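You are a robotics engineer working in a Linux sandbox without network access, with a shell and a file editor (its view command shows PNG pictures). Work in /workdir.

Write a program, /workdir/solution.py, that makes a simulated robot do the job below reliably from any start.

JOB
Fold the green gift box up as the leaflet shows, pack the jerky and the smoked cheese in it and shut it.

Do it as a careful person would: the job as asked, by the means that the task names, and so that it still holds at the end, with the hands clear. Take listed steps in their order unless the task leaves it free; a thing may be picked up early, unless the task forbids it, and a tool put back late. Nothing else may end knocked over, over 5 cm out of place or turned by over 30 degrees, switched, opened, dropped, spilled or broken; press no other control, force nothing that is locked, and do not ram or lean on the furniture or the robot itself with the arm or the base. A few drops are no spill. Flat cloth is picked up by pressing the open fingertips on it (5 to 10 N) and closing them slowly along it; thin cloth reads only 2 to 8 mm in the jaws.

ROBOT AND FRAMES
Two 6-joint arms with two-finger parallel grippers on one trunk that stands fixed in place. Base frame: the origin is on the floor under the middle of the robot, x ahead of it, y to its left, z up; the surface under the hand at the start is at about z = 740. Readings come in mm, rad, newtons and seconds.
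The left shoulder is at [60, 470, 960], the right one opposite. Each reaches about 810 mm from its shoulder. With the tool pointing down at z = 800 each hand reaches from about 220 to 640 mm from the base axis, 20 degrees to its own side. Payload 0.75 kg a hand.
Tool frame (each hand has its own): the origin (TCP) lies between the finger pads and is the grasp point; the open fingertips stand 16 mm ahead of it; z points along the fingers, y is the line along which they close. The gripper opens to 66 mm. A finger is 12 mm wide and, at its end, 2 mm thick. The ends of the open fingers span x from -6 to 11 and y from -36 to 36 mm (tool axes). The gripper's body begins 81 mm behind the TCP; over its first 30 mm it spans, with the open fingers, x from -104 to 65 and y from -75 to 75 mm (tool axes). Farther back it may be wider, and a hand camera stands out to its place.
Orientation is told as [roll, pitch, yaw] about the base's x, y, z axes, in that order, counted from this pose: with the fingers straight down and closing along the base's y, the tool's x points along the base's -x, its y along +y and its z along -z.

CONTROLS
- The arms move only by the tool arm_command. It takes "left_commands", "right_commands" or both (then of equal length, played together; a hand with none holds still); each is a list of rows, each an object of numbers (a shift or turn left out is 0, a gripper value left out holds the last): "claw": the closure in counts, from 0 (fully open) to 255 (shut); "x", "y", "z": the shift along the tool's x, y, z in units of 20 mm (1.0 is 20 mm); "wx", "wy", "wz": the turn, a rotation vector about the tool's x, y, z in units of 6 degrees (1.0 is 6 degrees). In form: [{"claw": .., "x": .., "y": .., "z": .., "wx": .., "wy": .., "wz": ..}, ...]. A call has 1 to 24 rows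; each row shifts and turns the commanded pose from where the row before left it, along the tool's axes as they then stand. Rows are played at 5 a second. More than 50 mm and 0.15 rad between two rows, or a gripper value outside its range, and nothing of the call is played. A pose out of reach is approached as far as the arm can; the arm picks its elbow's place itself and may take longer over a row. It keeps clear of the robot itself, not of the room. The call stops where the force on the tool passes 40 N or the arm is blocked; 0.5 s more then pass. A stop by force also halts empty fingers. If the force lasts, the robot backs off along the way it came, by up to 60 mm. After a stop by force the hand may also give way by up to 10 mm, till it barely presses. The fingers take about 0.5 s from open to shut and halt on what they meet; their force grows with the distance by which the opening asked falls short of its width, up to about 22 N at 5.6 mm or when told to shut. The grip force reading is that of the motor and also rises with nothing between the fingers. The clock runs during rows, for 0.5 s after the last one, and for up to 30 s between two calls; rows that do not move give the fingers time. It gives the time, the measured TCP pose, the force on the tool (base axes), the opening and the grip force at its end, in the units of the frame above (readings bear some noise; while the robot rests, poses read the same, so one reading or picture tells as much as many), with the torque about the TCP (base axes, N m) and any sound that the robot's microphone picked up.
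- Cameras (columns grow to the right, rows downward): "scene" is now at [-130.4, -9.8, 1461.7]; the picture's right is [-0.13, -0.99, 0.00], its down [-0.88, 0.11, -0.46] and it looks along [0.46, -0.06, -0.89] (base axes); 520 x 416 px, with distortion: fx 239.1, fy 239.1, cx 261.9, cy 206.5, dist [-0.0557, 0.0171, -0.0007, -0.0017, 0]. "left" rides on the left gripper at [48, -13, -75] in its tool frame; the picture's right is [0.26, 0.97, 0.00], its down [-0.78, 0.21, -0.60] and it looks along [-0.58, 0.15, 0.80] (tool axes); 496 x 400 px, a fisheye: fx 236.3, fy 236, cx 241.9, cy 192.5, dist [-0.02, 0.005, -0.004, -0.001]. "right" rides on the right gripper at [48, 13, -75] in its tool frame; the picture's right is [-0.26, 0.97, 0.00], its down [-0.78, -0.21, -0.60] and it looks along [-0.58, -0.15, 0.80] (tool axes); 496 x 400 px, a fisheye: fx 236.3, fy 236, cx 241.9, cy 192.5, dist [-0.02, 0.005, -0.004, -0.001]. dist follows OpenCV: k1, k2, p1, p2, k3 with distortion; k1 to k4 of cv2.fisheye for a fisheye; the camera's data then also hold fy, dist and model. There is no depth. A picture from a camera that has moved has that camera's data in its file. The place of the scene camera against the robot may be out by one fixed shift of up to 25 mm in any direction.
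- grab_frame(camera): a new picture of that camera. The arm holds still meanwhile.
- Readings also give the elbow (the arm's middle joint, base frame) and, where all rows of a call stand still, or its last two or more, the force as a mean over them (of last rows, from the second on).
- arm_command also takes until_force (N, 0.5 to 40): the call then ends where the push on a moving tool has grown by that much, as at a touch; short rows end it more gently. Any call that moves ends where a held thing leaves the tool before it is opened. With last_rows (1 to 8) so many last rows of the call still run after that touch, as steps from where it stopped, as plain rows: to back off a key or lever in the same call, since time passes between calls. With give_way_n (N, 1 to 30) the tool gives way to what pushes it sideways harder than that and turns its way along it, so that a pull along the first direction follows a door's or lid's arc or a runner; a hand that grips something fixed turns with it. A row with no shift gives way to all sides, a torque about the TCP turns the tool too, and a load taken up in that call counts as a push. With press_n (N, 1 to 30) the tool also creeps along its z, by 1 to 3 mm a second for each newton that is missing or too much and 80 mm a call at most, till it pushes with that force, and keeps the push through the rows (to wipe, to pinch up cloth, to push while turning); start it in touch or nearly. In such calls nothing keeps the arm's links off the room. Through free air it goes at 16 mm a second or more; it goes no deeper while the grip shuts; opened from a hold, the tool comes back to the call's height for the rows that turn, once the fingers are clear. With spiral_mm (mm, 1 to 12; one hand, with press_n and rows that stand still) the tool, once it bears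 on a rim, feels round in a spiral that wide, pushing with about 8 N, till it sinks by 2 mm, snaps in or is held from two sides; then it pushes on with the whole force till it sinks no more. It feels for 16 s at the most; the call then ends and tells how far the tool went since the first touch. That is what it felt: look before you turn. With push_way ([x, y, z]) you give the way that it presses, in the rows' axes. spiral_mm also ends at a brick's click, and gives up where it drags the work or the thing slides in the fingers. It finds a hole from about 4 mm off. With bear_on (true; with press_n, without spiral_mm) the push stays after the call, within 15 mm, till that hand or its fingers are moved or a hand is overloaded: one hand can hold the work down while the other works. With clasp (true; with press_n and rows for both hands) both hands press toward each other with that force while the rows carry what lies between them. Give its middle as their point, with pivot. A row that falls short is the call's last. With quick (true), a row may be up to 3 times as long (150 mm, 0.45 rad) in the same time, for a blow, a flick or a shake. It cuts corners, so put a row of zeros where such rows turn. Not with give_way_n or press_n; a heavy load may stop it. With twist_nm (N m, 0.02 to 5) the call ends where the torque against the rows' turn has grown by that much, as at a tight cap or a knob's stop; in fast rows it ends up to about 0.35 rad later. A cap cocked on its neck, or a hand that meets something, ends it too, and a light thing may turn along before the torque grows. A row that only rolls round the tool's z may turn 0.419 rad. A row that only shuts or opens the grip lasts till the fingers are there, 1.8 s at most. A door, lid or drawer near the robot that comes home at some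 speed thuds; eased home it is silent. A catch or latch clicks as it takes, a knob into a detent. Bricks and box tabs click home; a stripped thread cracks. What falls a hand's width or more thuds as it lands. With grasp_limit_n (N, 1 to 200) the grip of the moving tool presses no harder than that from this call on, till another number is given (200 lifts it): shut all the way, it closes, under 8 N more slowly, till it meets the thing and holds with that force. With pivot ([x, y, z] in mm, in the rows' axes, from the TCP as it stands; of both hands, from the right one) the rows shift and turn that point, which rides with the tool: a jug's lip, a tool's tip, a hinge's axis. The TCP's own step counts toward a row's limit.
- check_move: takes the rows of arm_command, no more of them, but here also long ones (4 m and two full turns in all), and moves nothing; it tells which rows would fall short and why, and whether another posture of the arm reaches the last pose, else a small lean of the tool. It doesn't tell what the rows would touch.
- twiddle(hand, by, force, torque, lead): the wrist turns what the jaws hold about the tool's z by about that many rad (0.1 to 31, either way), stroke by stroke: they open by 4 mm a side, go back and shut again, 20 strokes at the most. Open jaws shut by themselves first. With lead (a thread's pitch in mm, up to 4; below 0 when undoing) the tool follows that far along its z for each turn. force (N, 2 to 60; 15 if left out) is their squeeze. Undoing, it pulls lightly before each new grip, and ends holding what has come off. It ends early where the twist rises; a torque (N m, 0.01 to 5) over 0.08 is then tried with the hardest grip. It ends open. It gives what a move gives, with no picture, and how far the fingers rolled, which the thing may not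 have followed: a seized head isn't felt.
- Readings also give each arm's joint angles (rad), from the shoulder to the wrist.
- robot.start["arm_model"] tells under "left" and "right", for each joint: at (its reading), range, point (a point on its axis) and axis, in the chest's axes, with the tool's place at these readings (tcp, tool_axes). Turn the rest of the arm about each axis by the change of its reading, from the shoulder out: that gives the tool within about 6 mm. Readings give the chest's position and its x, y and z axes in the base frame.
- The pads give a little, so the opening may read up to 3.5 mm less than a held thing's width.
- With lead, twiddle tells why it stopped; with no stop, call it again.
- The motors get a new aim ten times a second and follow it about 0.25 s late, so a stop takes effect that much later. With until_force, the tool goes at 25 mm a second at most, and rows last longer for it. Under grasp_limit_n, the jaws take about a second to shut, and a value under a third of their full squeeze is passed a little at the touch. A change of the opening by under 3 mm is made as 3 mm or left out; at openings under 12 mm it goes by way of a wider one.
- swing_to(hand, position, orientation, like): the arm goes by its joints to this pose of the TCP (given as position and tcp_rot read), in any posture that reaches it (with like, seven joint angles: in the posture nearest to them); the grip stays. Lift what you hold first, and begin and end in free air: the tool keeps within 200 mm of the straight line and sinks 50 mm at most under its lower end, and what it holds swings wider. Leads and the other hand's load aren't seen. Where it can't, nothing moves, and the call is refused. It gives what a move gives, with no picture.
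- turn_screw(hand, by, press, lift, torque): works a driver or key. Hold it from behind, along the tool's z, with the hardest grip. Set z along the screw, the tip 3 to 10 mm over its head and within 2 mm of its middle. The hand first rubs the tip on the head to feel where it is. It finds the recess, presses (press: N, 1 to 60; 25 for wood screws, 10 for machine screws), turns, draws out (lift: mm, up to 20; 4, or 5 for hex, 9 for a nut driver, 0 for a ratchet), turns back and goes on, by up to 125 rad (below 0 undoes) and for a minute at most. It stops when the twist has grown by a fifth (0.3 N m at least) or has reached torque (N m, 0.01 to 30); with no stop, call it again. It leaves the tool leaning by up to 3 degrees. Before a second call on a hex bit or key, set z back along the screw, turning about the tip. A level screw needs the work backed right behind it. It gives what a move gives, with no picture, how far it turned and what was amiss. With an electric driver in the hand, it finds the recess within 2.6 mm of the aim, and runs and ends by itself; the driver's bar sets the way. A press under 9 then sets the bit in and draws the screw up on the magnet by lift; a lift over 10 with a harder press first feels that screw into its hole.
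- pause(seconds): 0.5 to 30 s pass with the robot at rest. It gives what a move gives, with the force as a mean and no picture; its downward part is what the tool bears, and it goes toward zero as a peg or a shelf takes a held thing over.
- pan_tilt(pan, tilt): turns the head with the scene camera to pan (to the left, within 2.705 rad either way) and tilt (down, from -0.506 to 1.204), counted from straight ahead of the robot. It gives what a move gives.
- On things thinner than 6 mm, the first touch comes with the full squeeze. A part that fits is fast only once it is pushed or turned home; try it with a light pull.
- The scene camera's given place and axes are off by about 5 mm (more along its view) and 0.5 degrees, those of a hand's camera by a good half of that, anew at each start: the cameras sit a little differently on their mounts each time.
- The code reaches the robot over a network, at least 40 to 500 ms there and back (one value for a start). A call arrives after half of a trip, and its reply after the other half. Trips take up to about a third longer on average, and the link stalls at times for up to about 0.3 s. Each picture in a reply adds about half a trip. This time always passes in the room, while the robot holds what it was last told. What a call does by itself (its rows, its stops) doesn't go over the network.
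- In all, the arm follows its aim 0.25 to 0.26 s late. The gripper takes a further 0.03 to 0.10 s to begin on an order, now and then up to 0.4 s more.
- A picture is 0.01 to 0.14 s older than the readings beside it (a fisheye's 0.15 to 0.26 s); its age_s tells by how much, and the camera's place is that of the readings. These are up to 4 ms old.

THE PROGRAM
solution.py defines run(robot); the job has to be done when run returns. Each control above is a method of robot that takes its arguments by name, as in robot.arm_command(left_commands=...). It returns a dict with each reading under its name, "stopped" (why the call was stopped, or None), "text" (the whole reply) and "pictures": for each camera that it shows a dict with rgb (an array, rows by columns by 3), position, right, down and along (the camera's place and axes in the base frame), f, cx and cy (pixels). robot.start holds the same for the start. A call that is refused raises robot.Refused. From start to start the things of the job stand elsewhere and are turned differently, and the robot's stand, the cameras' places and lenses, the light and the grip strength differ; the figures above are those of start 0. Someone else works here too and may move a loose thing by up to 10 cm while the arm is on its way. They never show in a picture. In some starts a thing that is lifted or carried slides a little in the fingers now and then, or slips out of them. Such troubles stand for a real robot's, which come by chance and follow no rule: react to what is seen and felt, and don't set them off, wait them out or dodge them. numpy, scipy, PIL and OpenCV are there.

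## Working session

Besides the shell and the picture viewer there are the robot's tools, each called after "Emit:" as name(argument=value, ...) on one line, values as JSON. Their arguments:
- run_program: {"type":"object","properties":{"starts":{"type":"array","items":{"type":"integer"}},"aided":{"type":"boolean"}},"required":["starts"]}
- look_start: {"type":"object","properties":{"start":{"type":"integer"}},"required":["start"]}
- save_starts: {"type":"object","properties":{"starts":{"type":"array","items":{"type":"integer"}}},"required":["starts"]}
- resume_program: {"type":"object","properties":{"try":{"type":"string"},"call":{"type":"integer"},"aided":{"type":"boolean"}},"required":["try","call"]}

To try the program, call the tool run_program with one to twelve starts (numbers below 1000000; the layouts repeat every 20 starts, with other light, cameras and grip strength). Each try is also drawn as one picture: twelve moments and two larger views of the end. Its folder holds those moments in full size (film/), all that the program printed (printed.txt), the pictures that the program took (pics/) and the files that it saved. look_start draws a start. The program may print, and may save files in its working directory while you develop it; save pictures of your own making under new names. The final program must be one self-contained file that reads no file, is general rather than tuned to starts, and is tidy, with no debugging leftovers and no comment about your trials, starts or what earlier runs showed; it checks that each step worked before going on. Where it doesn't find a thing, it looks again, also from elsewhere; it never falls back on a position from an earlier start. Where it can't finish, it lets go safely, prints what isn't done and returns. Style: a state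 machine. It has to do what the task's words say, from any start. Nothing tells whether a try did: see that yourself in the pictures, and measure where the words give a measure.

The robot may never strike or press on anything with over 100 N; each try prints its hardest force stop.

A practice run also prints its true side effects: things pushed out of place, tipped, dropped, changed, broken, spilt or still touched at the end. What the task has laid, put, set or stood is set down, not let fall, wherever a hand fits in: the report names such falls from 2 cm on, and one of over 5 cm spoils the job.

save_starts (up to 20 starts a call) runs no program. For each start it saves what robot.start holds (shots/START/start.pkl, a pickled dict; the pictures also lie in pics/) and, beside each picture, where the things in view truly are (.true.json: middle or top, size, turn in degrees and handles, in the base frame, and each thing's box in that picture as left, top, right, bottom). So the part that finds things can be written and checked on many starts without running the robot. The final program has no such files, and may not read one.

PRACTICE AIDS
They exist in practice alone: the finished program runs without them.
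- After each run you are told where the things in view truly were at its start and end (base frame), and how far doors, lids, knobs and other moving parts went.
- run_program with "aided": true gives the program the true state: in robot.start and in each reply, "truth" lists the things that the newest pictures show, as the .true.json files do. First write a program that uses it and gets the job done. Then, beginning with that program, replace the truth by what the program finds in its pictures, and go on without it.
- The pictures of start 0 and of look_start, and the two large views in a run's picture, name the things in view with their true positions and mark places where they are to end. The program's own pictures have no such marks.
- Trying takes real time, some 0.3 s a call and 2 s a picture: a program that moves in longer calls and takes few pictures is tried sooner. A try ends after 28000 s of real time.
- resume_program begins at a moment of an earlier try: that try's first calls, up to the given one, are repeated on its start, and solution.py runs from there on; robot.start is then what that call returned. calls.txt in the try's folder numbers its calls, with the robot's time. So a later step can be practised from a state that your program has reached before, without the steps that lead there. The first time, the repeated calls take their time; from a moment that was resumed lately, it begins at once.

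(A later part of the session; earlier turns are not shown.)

```bash
cd /workdir; cat dev/lib2.py
```

```text
from lib1 import *
rad=np.radians
def lean(az,deg,y):
    """fingers down, the wrist leaning deg toward azimuth az (deg)"""
    return frame([-np.sin(rad(deg))*np.cos(rad(az)),-np.sin(rad(deg))*np.sin(rad(az)),-np.cos(rad(deg))],y)
def rot(axis,deg): return Rot.from_rotvec(unit(axis)*rad(deg)).as_matrix()
U,V,Z=np.eye(3)
class B2(Bot):
    def path(s,a,pts,step=30,astep=0.1):
        cur=a.goal(); P=[]; f0=a.push; c0=a.claw
        for p,R,*f in pts:
            nx=s.W(p,R); Q=line(cur,nx,step,astep); cur=nx
            f1=s.Rb@np.array(f[0],float) if f and f[0] is not None else np.zeros(3)
            c1=f[1] if len(f)>1 else c0
            Q+=[Q[-1]]*int(max(0,np.ceil(np.linalg.norm(f1-f0)/4)-len(Q)))
            P+=[(p,R,f0+(f1-f0)*(i+1)/len(Q),c0+(c1-c0)*(i+1)/len(Q)) for i,(p,R) in enumerate(Q)]; f0=f1; c0=c1
        return P
    def go(s,a,pts,step=30,claw=None,wait=1,astep=0.1,**kw):
        if claw is not None: a.claw=claw
        r=s.play({a:s.path(a,pts,step,astep)},wait,**kw); s.flog(a); return r
    def both(s,l,r,step=30,wait=1,**kw):
        r=s.play({s.L:s.path(s.L,l,step),s.R:s.path(s.R,r,step)},wait,**kw); s.flog(s.L); s.flog(s.R); return r
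    def flog(s,a):
        if not a.push.any() and s.B(a.tip()[0])[2]>12:
            with open('flog.txt','a') as f: print(a.name,*a.dir.round(2),*((a.k.ik(*a.cmd,a.q)[0]-a.q)*1000).round(1),*a.q.round(3),file=f)
    def here(s,a): p,R=a.goal(); return s.B(p),s.Rb.T@R
    def ang(s,k): return s.T['green gift box '+{v:k for k,v in SHORT.items()}[k]]['now']
    def press(s,a,p,R,f,claw=None):
        p=np.array(p,float); a.frozen=False
        if s.here(a)[0][2]>p[2]+15: s.go(a,[(p+[0,0,14],R)],claw=claw,step=25,wait=0)
        s.go(a,[(p,R)],step=5,wait=0); a.frozen=True; a.dir=a.dir*0.3
        s.go(a,[(p,R,[0,0,-f])])
    def lift(s,a,h,claw=None):
        p,R=s.here(a); s.go(a,[(p,R)],wait=0); a.frozen=False; s.go(a,[(p+[0,0,h],R)],claw=claw,wait=0)
    def drag(s,c,yaw,f=10):
        L,R=s.L,s.R; pl=np.array([0,200,3.]); pr=np.array([0,-110,3.])
        Ol=s.Rb.T@frame(-Z,U); Or=s.Rb.T@lean(-110,25,-U)
        s.both([(pl+[0,0,60],Ol,None,255),(pl+[0,0,14],Ol)],[(pr+[0,0,60],Or,None,255),(pr+[0,0,14],Or)],step=40)
        s.both([(pl,Ol),(pl,Ol,-f*Z)],[(pr,Or),(pr,Or,-f*Z)],step=5); s.show('press',L,R)
        tl,tr=s.B(L.tip()[0]),s.B(R.tip()[0]); Wl,Wr=s.Rb@Ol,s.Rb@Or
        y0=np.degrees(np.arctan2(s.Rb[1,0],s.Rb[0,0])); c0=s.c.copy(); c=np.r_[c,740.]
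        n=int(max(np.linalg.norm(c-c0),abs(rad(yaw-y0))*200)/12)+1; P={L:[],R:[]}
        for t in np.arange(1,n+1)/n:
            for a,p,O in((L,tl,Wl),(R,tr,Wr)):
                w=c0+(c-c0)*t+rot(Z,y0+(yaw-y0)*t)@p; d=w-(P[a][-1][0] if P[a] else a.goal()[0]); d[2]=0
                P[a].append((w,O,-f*Z+0.45*f*unit(d)))
        s.play(P); s.setbox(c,yaw); s.show('drag',L,R)
        s.both([(*s.here(L),-f*Z)],[(*s.here(R),-f*Z)],wait=0)
        s.both([s.here(L),(s.here(L)[0]+60*Z,s.here(L)[1])],[s.here(R),(s.here(R)[0]+60*Z,s.here(R)[1])]); s.show('up',L,R)
    def stroke(s,a,H,o,Lp,sg,a0,top,P=20,d=7,tag=''):
        """H hinge point, o outward, sg: tool y = sg*o. inner fingertip stays pressed d inside the hinge"""
        def S(phi,g):
            t=rad(phi); y=np.cos(t)*o+np.sin(t)*Z; O=frame(np.sin(t)*o-np.cos(t)*Z,sg*y)
            return (*s.W(H-d*o+3*Z+g/2*y,O),-P*Z)
        edge=lambda al: np.array([Lp*np.cos(rad(al))+d,Lp*np.sin(rad(al))-1.5])
        h0=edge(a0)@[np.sin(rad(2)),np.cos(rad(2))]
        def geo(al):
            e=edge(al); g=np.sqrt(e@e-h0*h0); return np.degrees(np.arctan2(e[1],e[0])-np.arctan2(h0,g)),g
        tab=np.array([geo(x) for x in np.arange(a0,110,1.)]); G=lambda p: np.interp(p,tab[:,0],tab[:,1])
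        if not getattr(a,'frozen',False):
            p,O,_=S(-2,66); s.press(a,s.B(p),s.Rb.T@O,P,claw=0); s.show('press',a)
        a.claw=255; s.play({a:[S(-2,g) for g in np.linspace(66,G(-2),4)[1:]]},wait=2,grasp_limit_n=10); s.show('close',a)
        s.play({a:[S(p,G(p)) for p in np.linspace(-2,top,int(top/4)+2)[1:]]},wait=3); s.show('roll',a)
        a.claw=0; s.play({a:[(*a.goal(),-f*Z) for f in (12,4)]},wait=0); a.frozen=False
        s.play({a:[(S(p,66)[0]+min(8,4+4*i)*Z,S(p,66)[1],0*Z) for i,p in enumerate(np.linspace(top,-2,int(top/6)+2))]},wait=0); s.show('open',a)
    def sweep(s,a,H,o,Lp,sg,a0,hold=3):
        O=frame(-Z,sg*o)
        def P(al):
            t=rad(al); n=-np.sin(t)*o+np.cos(t)*Z; f=np.interp(al,[a0,a0+10,90,135],[1,3,3,5])
            if al<=90: p=(Lp*np.cos(t)+1.5)*o+max(3,Lp*np.sin(t)-16)*Z; F=-f*o
            else: p=(Lp-16)*(np.cos(t)*o+np.sin(t)*Z)+1.5*Z-1.5*n; F=f*n
            return (H+p-33*o,O,F)
        a.frozen=False
        s.go(a,[P(x) for x in np.linspace(a0,90,8)],step=10); s.show('sweep',a)
        s.go(a,[P(x) for x in np.linspace(100,140,5)],step=10); s.call('pause',seconds=hold); s.show('sweep',a)
        s.go(a,[P(x)[:2] for x in (120,100,80)]+[(H+(Lp*.45-33)*o+(Lp+15)*Z,O)],step=15); s.show('back',a)
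    def carry(s,a,p,O,c,yaw):
        p=np.array(p,float)
        s.travel(a,p+50*Z,O,0); s.go(a,[(p,O)]); a.claw=255; s.play({a:[a.goal()]*4},grasp_limit_n=15); s.show('pinch',a)
        s.go(a,[(p+3*Z,O)],wait=0); s.setbox(c,yaw); s.go(a,[(p+3*Z,O),(p,O)],step=15); s.show('carry',a)
        a.claw=0; s.play({a:[a.goal()]*2}); s.go(a,[(p+50*Z,O)]); s.show('off',a)
    def ear(s,a,su,sv,hold=3):
        H=np.array([su*86.5,sv*78.3,28])
        def P(al,dz=0,du=0):
            e=np.cos(rad(al))*sv*V-np.sin(rad(al))*su*U; x=su*e
            return (H+32*e+dz*Z+du*su*U,frame(-Z,np.cross(-Z,x)))
        s.travel(a,*P(0,50,5),100); s.go(a,[P(0,0,5)]); s.show('ear',a)
        a.claw=255; s.play({a:s.path(a,[P(0)])*4},grasp_limit_n=15); s.show('pinch',a)
        s.go(a,[P(x) for x in range(8,137,8)],astep=.142); s.call('pause',seconds=hold); s.show('turn',a)
        s.go(a,[P(x) for x in range(128,79,-8)],astep=.142,wait=0); a.claw=100; s.play({a:[a.goal()]*2}); s.go(a,[P(80,50)]); s.show('off',a)
    def solve(s,a,p,R):
        best=None
        for roll in (0,-2,2):
            d=p-a.k.pt[0]; q0=a.k.at.copy(); p0=a.k.p-a.k.pt[0]
            q0[0]+=(np.arctan2(d[1],d[0])-np.arctan2(p0[1],p0[0]))*a.k.ax[0][2]; q0[1:]=[0.3,1.3,0,1.5,roll]
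            q0[1:3]=a.k.at[1:3]; q0[4]=a.k.at[4]
            q,e=a.k.ik(p-16*R[:,2]-a.shift,R,q0,100); c=e*10+abs(q[3])
            if best is None or c<best[0]: best=(c,q-a.dq,e)
        return best[1:]
    def tpath(s,a,p,R,claw=None):
        p,R=s.W(p,R); q1,e=s.solve(a,p,R); p0,R0_=a.goal()
        if e>1: print('NOIK',p,e)
        T=np.linspace(0,1,41); Rs=[a.tip(a.qd+(q1-a.qd)*t)[1] for t in T]
        ang=max(np.linalg.norm(Rot.from_matrix(A.T@B_).as_rotvec()) for A,B_ in zip(Rs,Rs[1:]))*40
        n=int(max(ang/0.125,np.linalg.norm(p-p0)/40))+1
        return [(p0+(p-p0)*t,a.tip(a.qd+(q1-a.qd)*t)[1],np.zeros(3),a.claw if claw is None else claw) for t in np.arange(1,n+1)/n]
    def travel(s,a,p,R,claw=None,wait=1):
        r=s.play({a:s.tpath(a,p,R,claw)},wait); s.flog(a); return r
    def chain(s,F,T,I,r,off=1.5):
        """point on the outer face of the inner wall, r from its hinge"""
        d=lambda a: -np.cos(rad(a))*V+np.sin(rad(a))*Z
        return -81.6*V+1.5*Z+53.1*d(F)+6.6*d(F+T)+r*d(F+T+I)+off*d(F+T+I-90)
    def raise_front(s,a,u,hold=2):
        O=lean(-90,14,V); y=O[:,1]; W=lambda v,z,f=0: (np.array([u,v,z])+33*y,O,f*V)
        s.travel(a,*W(-212,55)[:2],0); s.go(a,[W(-205,14),W(-202,1)],step=10); s.show('pre',a)
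        s.go(a,[W(-190,2,2),W(-187,14,3),W(-181,30,2)],step=6); s.show('raise',a)
        O=lean(-90,28,V); y=O[:,1]
        s.go(a,[W(-160,52,1.5),W(-130,66,1.5),W(-96,68,2)],step=12); s.call('pause',seconds=hold); s.show('raise',a)
        s.go(a,[W(-140,62),W(-190,60)],step=20); s.show('off',a)
    def rollover(s,a,u,pitch=0,r=38):
        K=np.array([(22,8,8,32),(38,13,13,34),(54,18,18,36),(62,30,30,38),(76,37,37,42),(86,45,47,30),(87,58,60,22),(88,72,74,14),(89,84,84,6),(90,88,88,0)],float)
        P=[]
        for t in np.arange(0,len(K)-0.99,1/3):
            F,T,I,ln=[np.interp(t,range(len(K)),c) for c in K.T]; O=lean(-90,ln,V); y=O[:,1]; O=rot(y,-pitch)@O
            A=s.chain(F,T,I,r); n=-np.sin(rad(F))*V-np.cos(rad(F))*Z
            g=(1.5-(A+81.6*V-1.5*Z)@n)/(-y@n); g=np.interp(t,[1,2.5,3.3,4],[0,45,52,g]) if t<4 else g
            P.append((u*U+A-g/2*y,O,np.interp(t,[0,1,4,5],[0,1.5,1.5,0])*V,255*(1-g/66)))
        s.travel(a,P[0][0]+[0,-25,10],P[0][1],255); s.go(a,P[:1]); s.show('pre',a)
        for i in range(1,len(P),3):
            s.go(a,P[i:i+3],step=12); s.show('over',a)
            if i in(13,19): s.look('left')
        a.claw=255; s.play({a:[a.goal()]*4},grasp_limit_n=200); s.show('squeeze',a); s.look('left')
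        a.claw=100; s.play({a:[a.goal()]*3}); s.show('open',a); s.lift(a,60); s.show('off',a)
    def plough(s,a,u,hold=3,ln=42,g=32):
        O=lean(-90,ln,V); H=np.array([u,-141.3,0])+g/2*O[:,1]
        def P(al,r=39):
            t=rad(al); n=np.sin(t)*V+np.cos(t)*Z; f=np.interp(al,[0,20,90,135],[1,2,3,4]); h=3.3*(V+np.cos(t)*-V+np.sin(t)*Z)
            Q=lean(-90,np.interp(al,[60,130],[ln,54]),V)
            return (H+g/2*(Q[:,1]-O[:,1])+h+r*(-np.cos(t)*V+np.sin(t)*Z)+1.5*Z-1.5*n*min(1,al/20),Q,f*n)
        s.travel(a,H+[0,-66,50],O,255*(1-g/66)); s.go(a,[(H+[0,-64,14],O),(H+[0,-61,1.5],O)],step=10); s.show('pre',a)
        s.go(a,[P(0,42)],step=6); s.show('plough',a)
        s.go(a,[P(x) for x in np.linspace(15,90,6)],step=10); s.show('plough',a)
        s.go(a,[P(x) for x in np.linspace(100,145,4)],step=10); s.call('pause',seconds=hold); s.show('plough',a)
        s.go(a,[P(x)[:2] for x in (120,90,60)]+[(H+[0,-50,40],O)],step=15); s.show('back',a)
    def hoist(s,a,u):
        def P(F,d,back=0): O=lean(-90,90-d,V); return (u*U+s.chain(F,0,d-F,18,0)-back*O[:,2],O)
        s.travel(a,*P(0,80,50),80); s.go(a,[P(0,80)]); a.claw=255; s.play({a:[a.goal()]*4},grasp_limit_n=15); s.show('pinch',a)
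        s.go(a,[P(F,min(90,80+F)) for F in (10,20,30,40,45)],step=10,wait=5); s.show('hoist',a)
        s.go(a,[P(F,90) for F in (35,22)],step=10,wait=0); a.claw=0; s.play({a:[a.goal()]*3}); s.show('open',a)
    def curl(s,a,u,r=40):
        def C(v,z,ln,g,f=0): O=lean(-90,ln,V); return (np.array([u,v,z])+g/2*O[:,1],O,f*V,255*(1-g/66))
        s.go(a,[C(-165,20,44,66),C(-152,1,44,66)],step=10); s.show('pre',a)
        s.go(a,[C(-138,1,44,66,3)],step=5); s.show('touch',a)
        s.go(a,[C(-137,10,44,66,3),C(-128,14,44,66,2)],step=4); s.show('raise',a)
        s.go(a,[C(-110,30,44,66,2)],step=10); s.show('raise',a)
        s.go(a,[C(-96,42,44,66,2),C(-89,46,44,66,2)],step=10); s.show('raise',a)
        for F,T,I,ln in [(82,40,40,42),(84,52,52,34),(85,63,63,27),(86,73,73,20),(87,82,82,12),(88,87,87,5),(90,90,88,2)]:
            y=lean(-90,ln,V)[:,1]; A=s.chain(F,T,I,r); n=-np.sin(rad(F))*V-np.cos(rad(F))*Z
            g=(1.5-(A+81.6*V-1.5*Z)@n)/(-y@n); o=A-g*y
            s.go(a,[C(o[1],o[2],ln,g,2)],step=6); s.show('over',a)
        a.claw=255; s.play({a:[a.goal()]*4},grasp_limit_n=200); s.show('squeeze',a); s.look('right')
        a.claw=100; s.play({a:[a.goal()]*3}); s.show('open',a); s.lift(a,70); s.show('off',a)
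    def hook(s,a,u,i0=9,hold=3,ln=12,g=40):
        O=lean(-90,ln,V); y=O[:,1]; d=lambda x: -np.cos(rad(x))*V+np.sin(rad(x))*Z
        def P(F,T,I,r,N,A):
            D=F+T+I; p=s.chain(F,T,I,r) if r<50 else s.chain(F,T,I,50.2)+8*O[:,2]
            p[2]=max(p[2],1); return (u*U+p+g/2*y,O,N*d(D+90)+A*d(D))
        p0=P(0,0,i0,50,0,0)[0]
        s.travel(a,p0+[0,-12,50],O,255*(1-g/66)); s.go(a,[(p0+[0,-12,12],O),(p0+[0,-10,0],O)],step=10); s.show('pre',a)
        s.go(a,[P(0,0,i0,50,0,-5)],step=4); s.show('touch',a)
        s.go(a,[P(0,2,20,50,2,-7),P(0,3,32,50,3,-7)],step=5); s.show('hook',a)
        s.go(a,[P(0,3,45,50,3,-6),P(0,3,60,50,3,-4),P(0,3,75,42,3,-3),P(0,3,85,35,4,-2)],step=7); s.show('hook',a)
        s.go(a,[P(20,3,87,35,4,0),P(35,3,88,35,4,0),P(50,3,88,35,4,0)],step=8); s.show('lift',a)
        s.go(a,[P(35,4,103,35,4,0),P(22,5,118,35,4,0),P(13,6,135,35,4,0)],step=8); s.call('pause',seconds=hold); s.show('down',a)
        s.go(a,[P(20,4,110,35,0,0),P(22,3,80,35,0,0),P(20,3,55,40,0,0)],step=15); s.show('back',a)
    def curl(s,a,u,r=40):
        def C(v,z,ln,g,f=0,pitch=0): O=lean(-90,ln,V); O=rot(O[:,1],-pitch)@O; return (np.array([u,v,z])+g/2*O[:,1],O,f*V,255*(1-g/66))
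        s.go(a,[C(-165,30,30,66),C(-155,5,44,66)],step=12); s.show('pre',a)
        s.go(a,[C(-132,8,44,66,1),C(-112,28,45,66,2)],step=10); s.show('raise',a)
        s.go(a,[C(-96,42,46,66,2),C(-87.5,46,46,66,3)],step=10); s.show('raise',a)
        for F,T,I,ln,pt in [(85,3,80,44,0),(85,5,100,36,0),(85,10,120,28,4),(86,30,125,20,8),(87,55,112,12,12),(88,80,95,6,15),(90,90,88,2,15)]:
            y=lean(-90,ln,V)[:,1]; A=s.chain(F,T,I,r); n=-np.sin(rad(F))*V-np.cos(rad(F))*Z
            g=(1.5-(A+81.6*V-1.5*Z)@n)/(-y@n); o=A-g*y
            s.go(a,[C(o[1],o[2],ln,g,2,pt)],step=6); s.show('over',a)
        a.claw=255; s.play({a:[a.goal()]*4},grasp_limit_n=200); s.show('squeeze',a); s.look('right')
        a.claw=100; s.play({a:[a.goal()]*3}); s.show('open',a); s.lift(a,70); s.show('off',a)
    def hook(s,a,u,hold=3,r=22):
        d=lambda x: -np.cos(rad(x))*V+np.sin(rad(x))*Z
        def C(p,ln,g,f=0*Z): O=lean(-90,ln,V); return (u*U+p+g/2*O[:,1],O,f,255*(1-g/66))
        Q=lambda v,z: v*V+z*Z
        def G(F,D,f=0*Z): return (u*U+s.chain(F,0,D-F,r,0),lean(-90,90-D,V),f)
        s.travel(a,*C(Q(-205,50),44,26)[:2],255*(1-26/66)); s.go(a,[C(Q(-205,14),44,26),C(Q(-202,1),44,26)],step=10); s.show('pre',a)
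        s.go(a,[C(Q(-168,1),44,26,V)]+[C(s.chain(F,3,11,r),44,26,2*d(F+100)) for F in(8,20,30)],step=9); s.show('ramp',a)
        s.go(a,[C(s.chain(30,3,11,r),44,g) for g in(14,3,0)],wait=3,grasp_limit_n=200); s.show('pinch',a)
        s.go(a,[G(15,44),G(0,44),G(0,44,-10*Z)],step=10); s.show('down',a)
        s.go(a,[G(0,D,-10*Z) for D in range(52,93,8)],astep=.142); s.show('turn',a)
        s.go(a,[G(F,90,3*d(F+90)) for F in(0,12,25,38,48)],step=12); s.show('hoist',a)
        s.go(a,[G(F,90) for F in(32,15)],step=16,wait=0)
        s.go(a,[C(s.chain(15,0,75,r),0,g) for g in(18,34)]); s.show('open',a)
        s.go(a,[C(s.chain(F,T,I,r),ln,34,6*d(F+I+90)) for F,T,I,ln in((15,3,90,3),(14,4,105,6),(13,5,120,9),(12,6,136,12))],step=8); s.call('pause',seconds=hold); s.show('push',a)
        s.go(a,[C(s.chain(F,3,I,r),12,g) for F,I,g in((18,110,40),(22,80,50),(20,55,66))],step=15); s.show('back',a)
    def sweep(s,a,H,o,Lp,sg,a0,top=152,hold=3):
        O=frame(-Z,sg*o); r=Lp-13
        def P(al,k=1):
            t=rad(al); n=-np.sin(t)*o+np.cos(t)*Z; f=k*np.interp(al,[a0,a0+10,90,132,150],[1,3,3,5,9])
            if al<=90: p=(Lp*np.cos(t)+1.5)*o+max(3,Lp*np.sin(t)-13)*Z; F=-f*o
            else: p=r*(np.cos(t)*o+np.sin(t)*Z)+1.5*Z-1.5*n; F=f*n
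            return (H+p-33*o,O,F)
        def angle():
            p=s.B(a.tip()[0])+33*o-H-1.5*Z; return np.degrees(np.arctan2(p[2],p@o)+np.arcsin(1.5/np.hypot(p[2],p@o))),np.hypot(p[2],p@o)
        a.frozen=False
        s.go(a,[P(x) for x in np.linspace(a0,90,8)],step=10); s.show('sweep',a)
        s.go(a,[P(x) for x in np.linspace(100,top-3,5)],step=10); aim=top-3
        for i in range(3):
            e=top-angle()[0]; s.show('at %.0f r%.0f'%angle(),a)
            if e<1.5: break
            aim+=e; s.go(a,[P(aim)])
        s.call('pause',seconds=hold); s.show('at %.0f r%.0f'%angle(),a)
        s.go(a,[P(x,0) for x in (130,110,90)]+[(H+(Lp*.3-33)*o+(Lp+15)*Z,O)],step=15); s.show('back',a)
    def ear(s,a,su,sv,hold=3,a0=-20,top=152):
        H=np.array([su*86.5,sv*78.3,32])
        def P(al,dz=0):
            e=np.cos(rad(al))*sv*V-np.sin(rad(al))*su*U; x=su*e
            return (H+34*e+dz*Z,frame(-Z,np.cross(-Z,x)))
        s.travel(a,*P(a0,45),60); s.go(a,[P(a0)]); s.show('ear',a)
        a.claw=255; s.play({a:s.path(a,[P(a0)])*4},grasp_limit_n=15); s.show('pinch',a)
        s.go(a,[P(x) for x in np.linspace(a0,top,int((top-a0)/8)+2)[1:]],astep=.142); s.call('pause',seconds=hold); s.show('turn',a)
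        s.go(a,[P(x) for x in np.linspace(top,90,9)[1:]],astep=.142,wait=0); a.claw=100; s.play({a:[a.goal()]*2}); s.go(a,[P(90,45)]); s.show('off',a)
    def C(s,u,v,z,ln,g,f=0*Z,pitch=0):
        O=lean(-90,ln,V); O=rot(O[:,1],-pitch)@O; return (np.array([u,v,z])+g/2*O[:,1],O,f,255*(1-g/66))
    def curl(s,a,u,r=40):
        C=lambda v,z,ln,g,f=0,pt=0: s.C(u,v,z,ln,g,f*V,pt)
        P=[C(-165,30,30,66),C(-155,5,44,66),C(-132,8,44,66,1),C(-112,28,45,66,2),C(-96,42,46,66,2),C(-87.5,46,46,66,3)]
        s.go(a,P,step=10); s.show('raise',a); P=[]
        for F,T,I,ln,pt in [(85,3,80,44,0),(85,5,100,36,0),(85,10,120,28,4),(86,30,125,20,8),(87,50,118,10,10),(88,55,118,2,10)]:
            y=lean(-90,ln,V)[:,1]; A=s.chain(F,T,I,r); n=-np.sin(rad(F))*V-np.cos(rad(F))*Z
            g=(1.5-(A+81.6*V-1.5*Z)@n)/(-y@n); o=A-g*y; P.append(C(o[1],o[2],ln,g,2,pt))
        s.go(a,P,step=6); s.show('over',a)
    def hold(s,a,p,O,f,up=12):
        p=np.array(p,float)
        if a.push.any(): s.lift(a,up)
        s.go(a,[(p+up*Z,O)],wait=0); s.press(a,p,O,f)
    def ramp(s,a,u,r=22,top=50):
        d=lambda x: -np.cos(rad(x))*V+np.sin(rad(x))*Z
        C=lambda p,f=0*Z,g=30: s.C(u,p[1],p[2],44,g,f)
        Q=lambda v,z: v*V+z*Z
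        s.travel(a,*C(Q(-205,50))[:2],255*(1-30/66)); s.go(a,[C(Q(-205,14)),C(Q(-202,1))],step=10); s.show('pre',a)
        s.go(a,[C(Q(-168,1),V)]+[C(s.chain(F,4,22,r),2*d(F+115),40) for F in np.linspace(8,top,4)],step=9,wait=5); s.show('ramp',a)
        s.go(a,[C(s.chain(F,0,14,r+4),g=40) for F in (30,14)],step=15,wait=0); s.go(a,[C(Q(-172,1),g=40)],wait=0); s.show('down',a)
    def plough(s,a,u,r=27,top=100,hold=3):
        d=lambda x: -np.cos(rad(x))*V+np.sin(rad(x))*Z
        def C(T,I,f,g=36):
            p=s.chain(0,T,I,r); return s.C(u,p[1],max(p[2],1),np.interp(T+I,[60,130],[44,52]),g,f*d(T+I+90))
        s.go(a,[C(0,10,1),C(8,30,4)]+[C(T,38,6) for T in np.linspace(20,top,7)],step=7); s.call('pause',seconds=hold); s.show('plough',a)
        s.go(a,[C(80,30,0),C(60,18,0),C(40,12,0,50)],step=15); s.show('back',a)
    def curl(s,a,u,r=36):
        C=lambda v,z,ln,g,f=0,pt=0: s.C(u,v,z,ln,g,f*V,pt)
        P=[C(-165,14,44,66),C(-152,2,44,66),C(-132,5,44,66,1),C(-112,26,45,66,2),C(-96,40,46,66,2),C(-87,44,46,66,3)]
        s.go(a,P,step=10); s.show('raise',a)
        for F,T,I,ln,pt in [(86,62,22,44,0),(87,75,30,36,0),(88,88,38,28,2),(89,90,55,18,4),(90,88,70,8,6),(90,88,82,2,6)]:
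            y=lean(-90,ln,V)[:,1]; A=s.chain(F,T,I,r); n=-np.sin(rad(F))*V-np.cos(rad(F))*Z
            g=(1.5-(A+81.6*V-1.5*Z)@n)/(-y@n); o=A-g*y
            s.go(a,[C(o[1],o[2],ln,g,2,pt)],step=6); s.show('over',a)
    def curl(s,a,u,r=40):
        C=lambda v,z,ln,g,f=0*Z,pt=0: s.C(u,v,z,ln,g,f,pt)
        P=[C(-165,14,44,66),C(-152,2,44,66),C(-132,5,44,66,V),C(-112,26,45,66,2*V),C(-96,40,46,66,2*V),C(-87,44,46,66,3*V)]
        s.go(a,P,step=10); s.show('raise',a); P=[]
        for F,T,I,ln,pt in [(86,62,22,44,0),(87,75,30,36,0),(88,88,38,26,2),(89,90,50,14,4)]:
            y=lean(-90,ln,V)[:,1]; A=s.chain(F,T,I,r); n=-np.sin(rad(F))*V-np.cos(rad(F))*Z
            g=(1.5-(A+81.6*V-1.5*Z)@n)/(-y@n); o=A-g*y
            P.append(C(o[1],o[2],ln,g,2*V-4*Z,pt))
        s.go(a,P,step=6); s.show('over',a)
        for F,T,I,ln in [(90,86,66,9),(90,82,80,5),(90,80,92,2)]:
            y=lean(-90,ln,V)[:,1]; A=s.chain(F,T,I,r); g=(A[1]+83.1)/y[1]; o=A-g*y
            s.go(a,[C(o[1],o[2],ln,g-3,V,6)],step=6,wait=2); s.show('close',a)
    def Ci(s,u,p,ln,g,f=0*Z,pitch=0):
        """pose with the inner (+v) fingertip at p"""
        O=lean(-90,ln,V); O=rot(O[:,1],-pitch)@O; return (np.array([u,p[1],p[2]])-g/2*O[:,1],O,f,255*(1-g/66))
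    def hook(s,a,u,r=22,top=96):
        d=lambda x: -np.cos(rad(x))*V+np.sin(rad(x))*Z
        def C(p,ln,g,f=0*Z): O=lean(-90,ln,V); return (u*U+p+g/2*O[:,1],O,f,255*(1-g/66))
        Q=lambda v,z: v*V+z*Z
        def G(F,D,f=0*Z): return (u*U+s.chain(F,0,D-F,r,0),lean(-90,90-D,V),f)
        s.travel(a,*C(Q(-205,50),44,26)[:2],255*(1-26/66)); s.go(a,[C(Q(-205,14),44,26),C(Q(-202,1),44,26)],step=10); s.show('pre',a)
        s.go(a,[C(Q(-168,1),44,26,V)]+[C(s.chain(F,3,11,r),44,26,2*d(F+100)) for F in(8,20,30)],step=9); s.show('ramp',a)
        s.go(a,[C(s.chain(30,3,11,r),44,g) for g in(14,3,0)],wait=3,grasp_limit_n=200); s.show('pinch',a)
        s.go(a,[G(15,44),G(0,44),G(0,44,-10*Z)],step=10); s.show('down',a)
        s.go(a,[G(0,D,-10*Z) for D in np.linspace(44,top,8)[1:]],astep=.142); s.call('pause',seconds=2); s.show('turn',a)
        s.go(a,[G(0,D,-4*Z) for D in np.linspace(top,56,6)[1:]],astep=.142,wait=0)
        p,O,_=G(0,56); s.go(a,[(p,O,None,170),(p,O,None,150),(p-42*O[:,2],O,None,150)]); s.show('open',a)
    def curl(s,a,u,r=38):
        d=lambda x: -np.cos(rad(x))*V+np.sin(rad(x))*Z
        def K(F,T,I,ln,g,f,r=r,pt=0):
            A=s.chain(F,T,I,r)
            if g is None:
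                y=lean(-90,ln,V)[:,1]; n=-np.sin(rad(F))*V-np.cos(rad(F))*Z; g=(1.5-(A+81.6*V-1.5*Z)@n)/(-y@n)
            return s.Ci(u,A,ln,min(g,66),f*d(F+T+I+90),pt)
        p=s.chain(0,0,50,r)
        s.go(a,[s.Ci(u,p+[0,-40,25],52,6),s.Ci(u,p+[0,-16,-4],52,6)],step=20); s.show('pre',a)
        s.go(a,[K(0,0,55,52,6,1),K(2,3,70,52,14,3),K(8,5,80,52,26,4)],step=6); s.show('touch',a)
        s.go(a,[K(20,6,82,50,40,4),K(35,6,82,48,56,4),K(50,6,82,46,66,4)],step=8); s.show('raise',a)
        s.go(a,[K(65,6,82,44,66,4),K(78,6,84,42,66,4),K(86,8,86,40,None,4)],step=8); s.show('raise',a)
        for F,T,I,ln,pt in [(88,24,88,32,1),(89,40,92,22,3),(90,55,95,12,5),(90,68,98,5,6)]:
            s.go(a,[K(F,T,I,ln,None,4,r+2,pt)],step=6); s.show('over',a)
    def hook(s,a,u,r=22,top=98):
        d=lambda x: -np.cos(rad(x))*V+np.sin(rad(x))*Z
        def C(p,ln,g,f=0*Z): O=lean(-90,ln,V); return (u*U+p+g/2*O[:,1],O,f,255*(1-g/66))
        Q=lambda v,z: v*V+z*Z
        def G(F,D,f=0*Z): return (u*U+s.chain(F,0,D-F,r,0),lean(-90,90-D,V),f)
        s.travel(a,*C(Q(-205,50),44,26)[:2],255*(1-26/66)); s.go(a,[C(Q(-205,14),44,26),C(Q(-202,1),44,26)],step=10); s.show('pre',a)
        s.go(a,[C(Q(-168,1),44,26,V)]+[C(s.chain(F,3,11,r),44,26,2*d(F+100)) for F in(8,20,30)],step=9); s.show('ramp',a)
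        s.go(a,[C(s.chain(30,3,11,r),44,g) for g in(14,3,0)],wait=3,grasp_limit_n=200); s.show('pinch',a)
        s.go(a,[G(15,44),G(0,44),G(0,44,-10*Z)],step=10); s.show('down',a)
        s.go(a,[G(0,D,-10*Z) for D in np.linspace(44,top,8)[1:]],astep=.142); s.call('pause',seconds=2); s.show('turn',a)
        s.go(a,[G(F,92,2*d(F+90)) for F in(0,12,25,38)],step=12); s.show('hoist',a)
        s.go(a,[G(28,82),G(16,70)],step=16,wait=0)
        p,O,_=G(16,70); s.go(a,[(p,O,None,170),(p,O,None,85),(p,O,None,0)]); s.show('open',a)
    def curl(s,a,u,r=38):
        C=lambda v,z,ln,g,f=0*Z,pt=0: s.C(u,v,z,ln,g,f,pt)
        def K(F,T,I,ln,f,r=r,pt=0):
            A=s.chain(F,T,I,r); y=lean(-90,ln,V)[:,1]; n=-np.sin(rad(F))*V-np.cos(rad(F))*Z; g=(1.5-(A+81.6*V-1.5*Z)@n)/(-y@n)
            return s.Ci(u,A,ln,min(g,66),f,pt)
        s.go(a,[C(-168,14,36,66),C(-153,3,44,66),C(-132,7,44,66,V),C(-112,28,46,66,2*V),C(-99,44,51,66,2*V),C(-90,52,56,66,2*V)],step=10); s.show('raise',a)
        s.go(a,[C(-89.5,52,61,50,2*V)],step=6); s.show('above',a)
        s.go(a,[K(84,3,56,50,2*V),K(85,4,66,42,V-2*Z),K(86,8,80,34,V-4*Z)],step=6); s.show('land',a)
        for F,T,I,ln,pt in [(88,24,88,26,1),(89,40,92,18,3),(90,55,95,10,5),(90,68,98,4,6)]:
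            s.go(a,[K(F,T,I,ln,V-5*Z,r+2,pt)],step=6); s.show('over',a)
    def hook(s,a,u,r=22,top=98):
        d=lambda x: -np.cos(rad(x))*V+np.sin(rad(x))*Z
        def C(p,ln,g,f=0*Z): O=lean(-90,ln,V); return (u*U+p+g/2*O[:,1],O,f,255*(1-g/66))
        Q=lambda v,z: v*V+z*Z
        def G(F,D,f=0*Z): return (u*U+s.chain(F,0,D-F,r,0),lean(-90,90-D,V),f)
        s.travel(a,*C(Q(-205,50),44,26)[:2],255*(1-26/66)); s.go(a,[C(Q(-205,14),44,26),C(Q(-202,1),44,26)],step=10); s.show('pre',a)
        s.go(a,[C(Q(-168,1),44,26,V)]+[C(s.chain(F,3,11,r),44,26,2*d(F+100)) for F in(8,20,30)],step=9); s.show('ramp',a)
        s.go(a,[C(s.chain(30,3,11,r),44,g) for g in(14,3,0)],wait=3,grasp_limit_n=200); s.show('pinch',a)
        s.go(a,[G(15,44),G(0,44),G(0,44,-10*Z)],step=10); s.show('down',a)
        s.go(a,[G(0,D,-10*Z) for D in np.linspace(44,top,8)[1:]],astep=.142); s.call('pause',seconds=2); s.show('turn',a); r+=5
        s.go(a,[G(F,96,3*d(F+90)) for F in(0,14,28,42,56,70)],step=12); s.call('pause',seconds=2); s.show('hoist',a)
        s.go(a,[G(52,92),G(34,88)],step=16,wait=0)
        p,O,_=G(34,88); s.go(a,[(p,O,None,170),(p,O,None,150),(p-40*O[:,2],O,None,150)]); s.show('open',a)
    def curl(s,a,u,r=36):
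        Ci=lambda v,z,ln,g,f=0*Z: s.Ci(u,[0,v,z],ln,g,f)
        def K(F,T,I,ln,f,r=r,pt=0):
            A=s.chain(F,T,I,r); y=lean(-90,ln,V)[:,1]; n=-np.sin(rad(F))*V-np.cos(rad(F))*Z; g=(1.5-(A+81.6*V-1.5*Z)@n)/(-y@n)
            return s.Ci(u,A,ln,min(g,66),f,pt)
        s.go(a,[Ci(-160,108,20,30),Ci(-160,80,50,46),Ci(-150,68,55,46)],step=20); s.show('pre',a)
        s.go(a,[Ci(-132,70,55,46),Ci(-105,77,55,46,V)],step=8); s.show('touch',a)
        s.go(a,[K(65,4,74,54,1.5*V-Z),K(76,5,76,46,1.5*V-2*Z),K(85,8,80,35,V-4*Z)],step=7); s.show('land',a)
        for F,T,I,ln,pt in [(88,24,88,26,1),(89,40,92,18,3),(90,55,95,10,5),(90,68,98,4,6)]:
            s.go(a,[K(F,T,I,ln,V-5*Z,r+4,pt)],step=6); s.show('over',a)
    def curl(s,a,u,r=36):
        Ci=lambda v,z,ln,g,f=0*Z: s.Ci(u,[0,v,z],ln,g,f)
        def K(F,T,I,ln,f,r=r,pt=0):
            A=s.chain(F,T,I,r); y=lean(-90,ln,V)[:,1]; n=-np.sin(rad(F))*V-np.cos(rad(F))*Z; g=(1.5-(A+81.6*V-1.5*Z)@n)/(-y@n)
            return s.Ci(u,A,ln,min(g,66),f,pt)
        s.go(a,[Ci(-160,108,20,30),Ci(-160,80,50,46),Ci(-150,68,55,46)],step=20)
        s.go(a,[Ci(-132,70,55,46),Ci(-105,77,55,46,V),K(65,4,74,54,1.5*V-Z),K(76,5,76,46,1.5*V-2*Z),K(85,8,80,35,V-3*Z)],step=8); s.show('land',a)
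        s.go(a,[K(F,T,I,ln,V-5*Z,r+2,pt) for F,T,I,ln,pt in [(88,10,102,26,2),(89,12,120,18,5),(90,26,124,10,8),(90,44,122,4,9)]],step=6); s.show('over',a)
```

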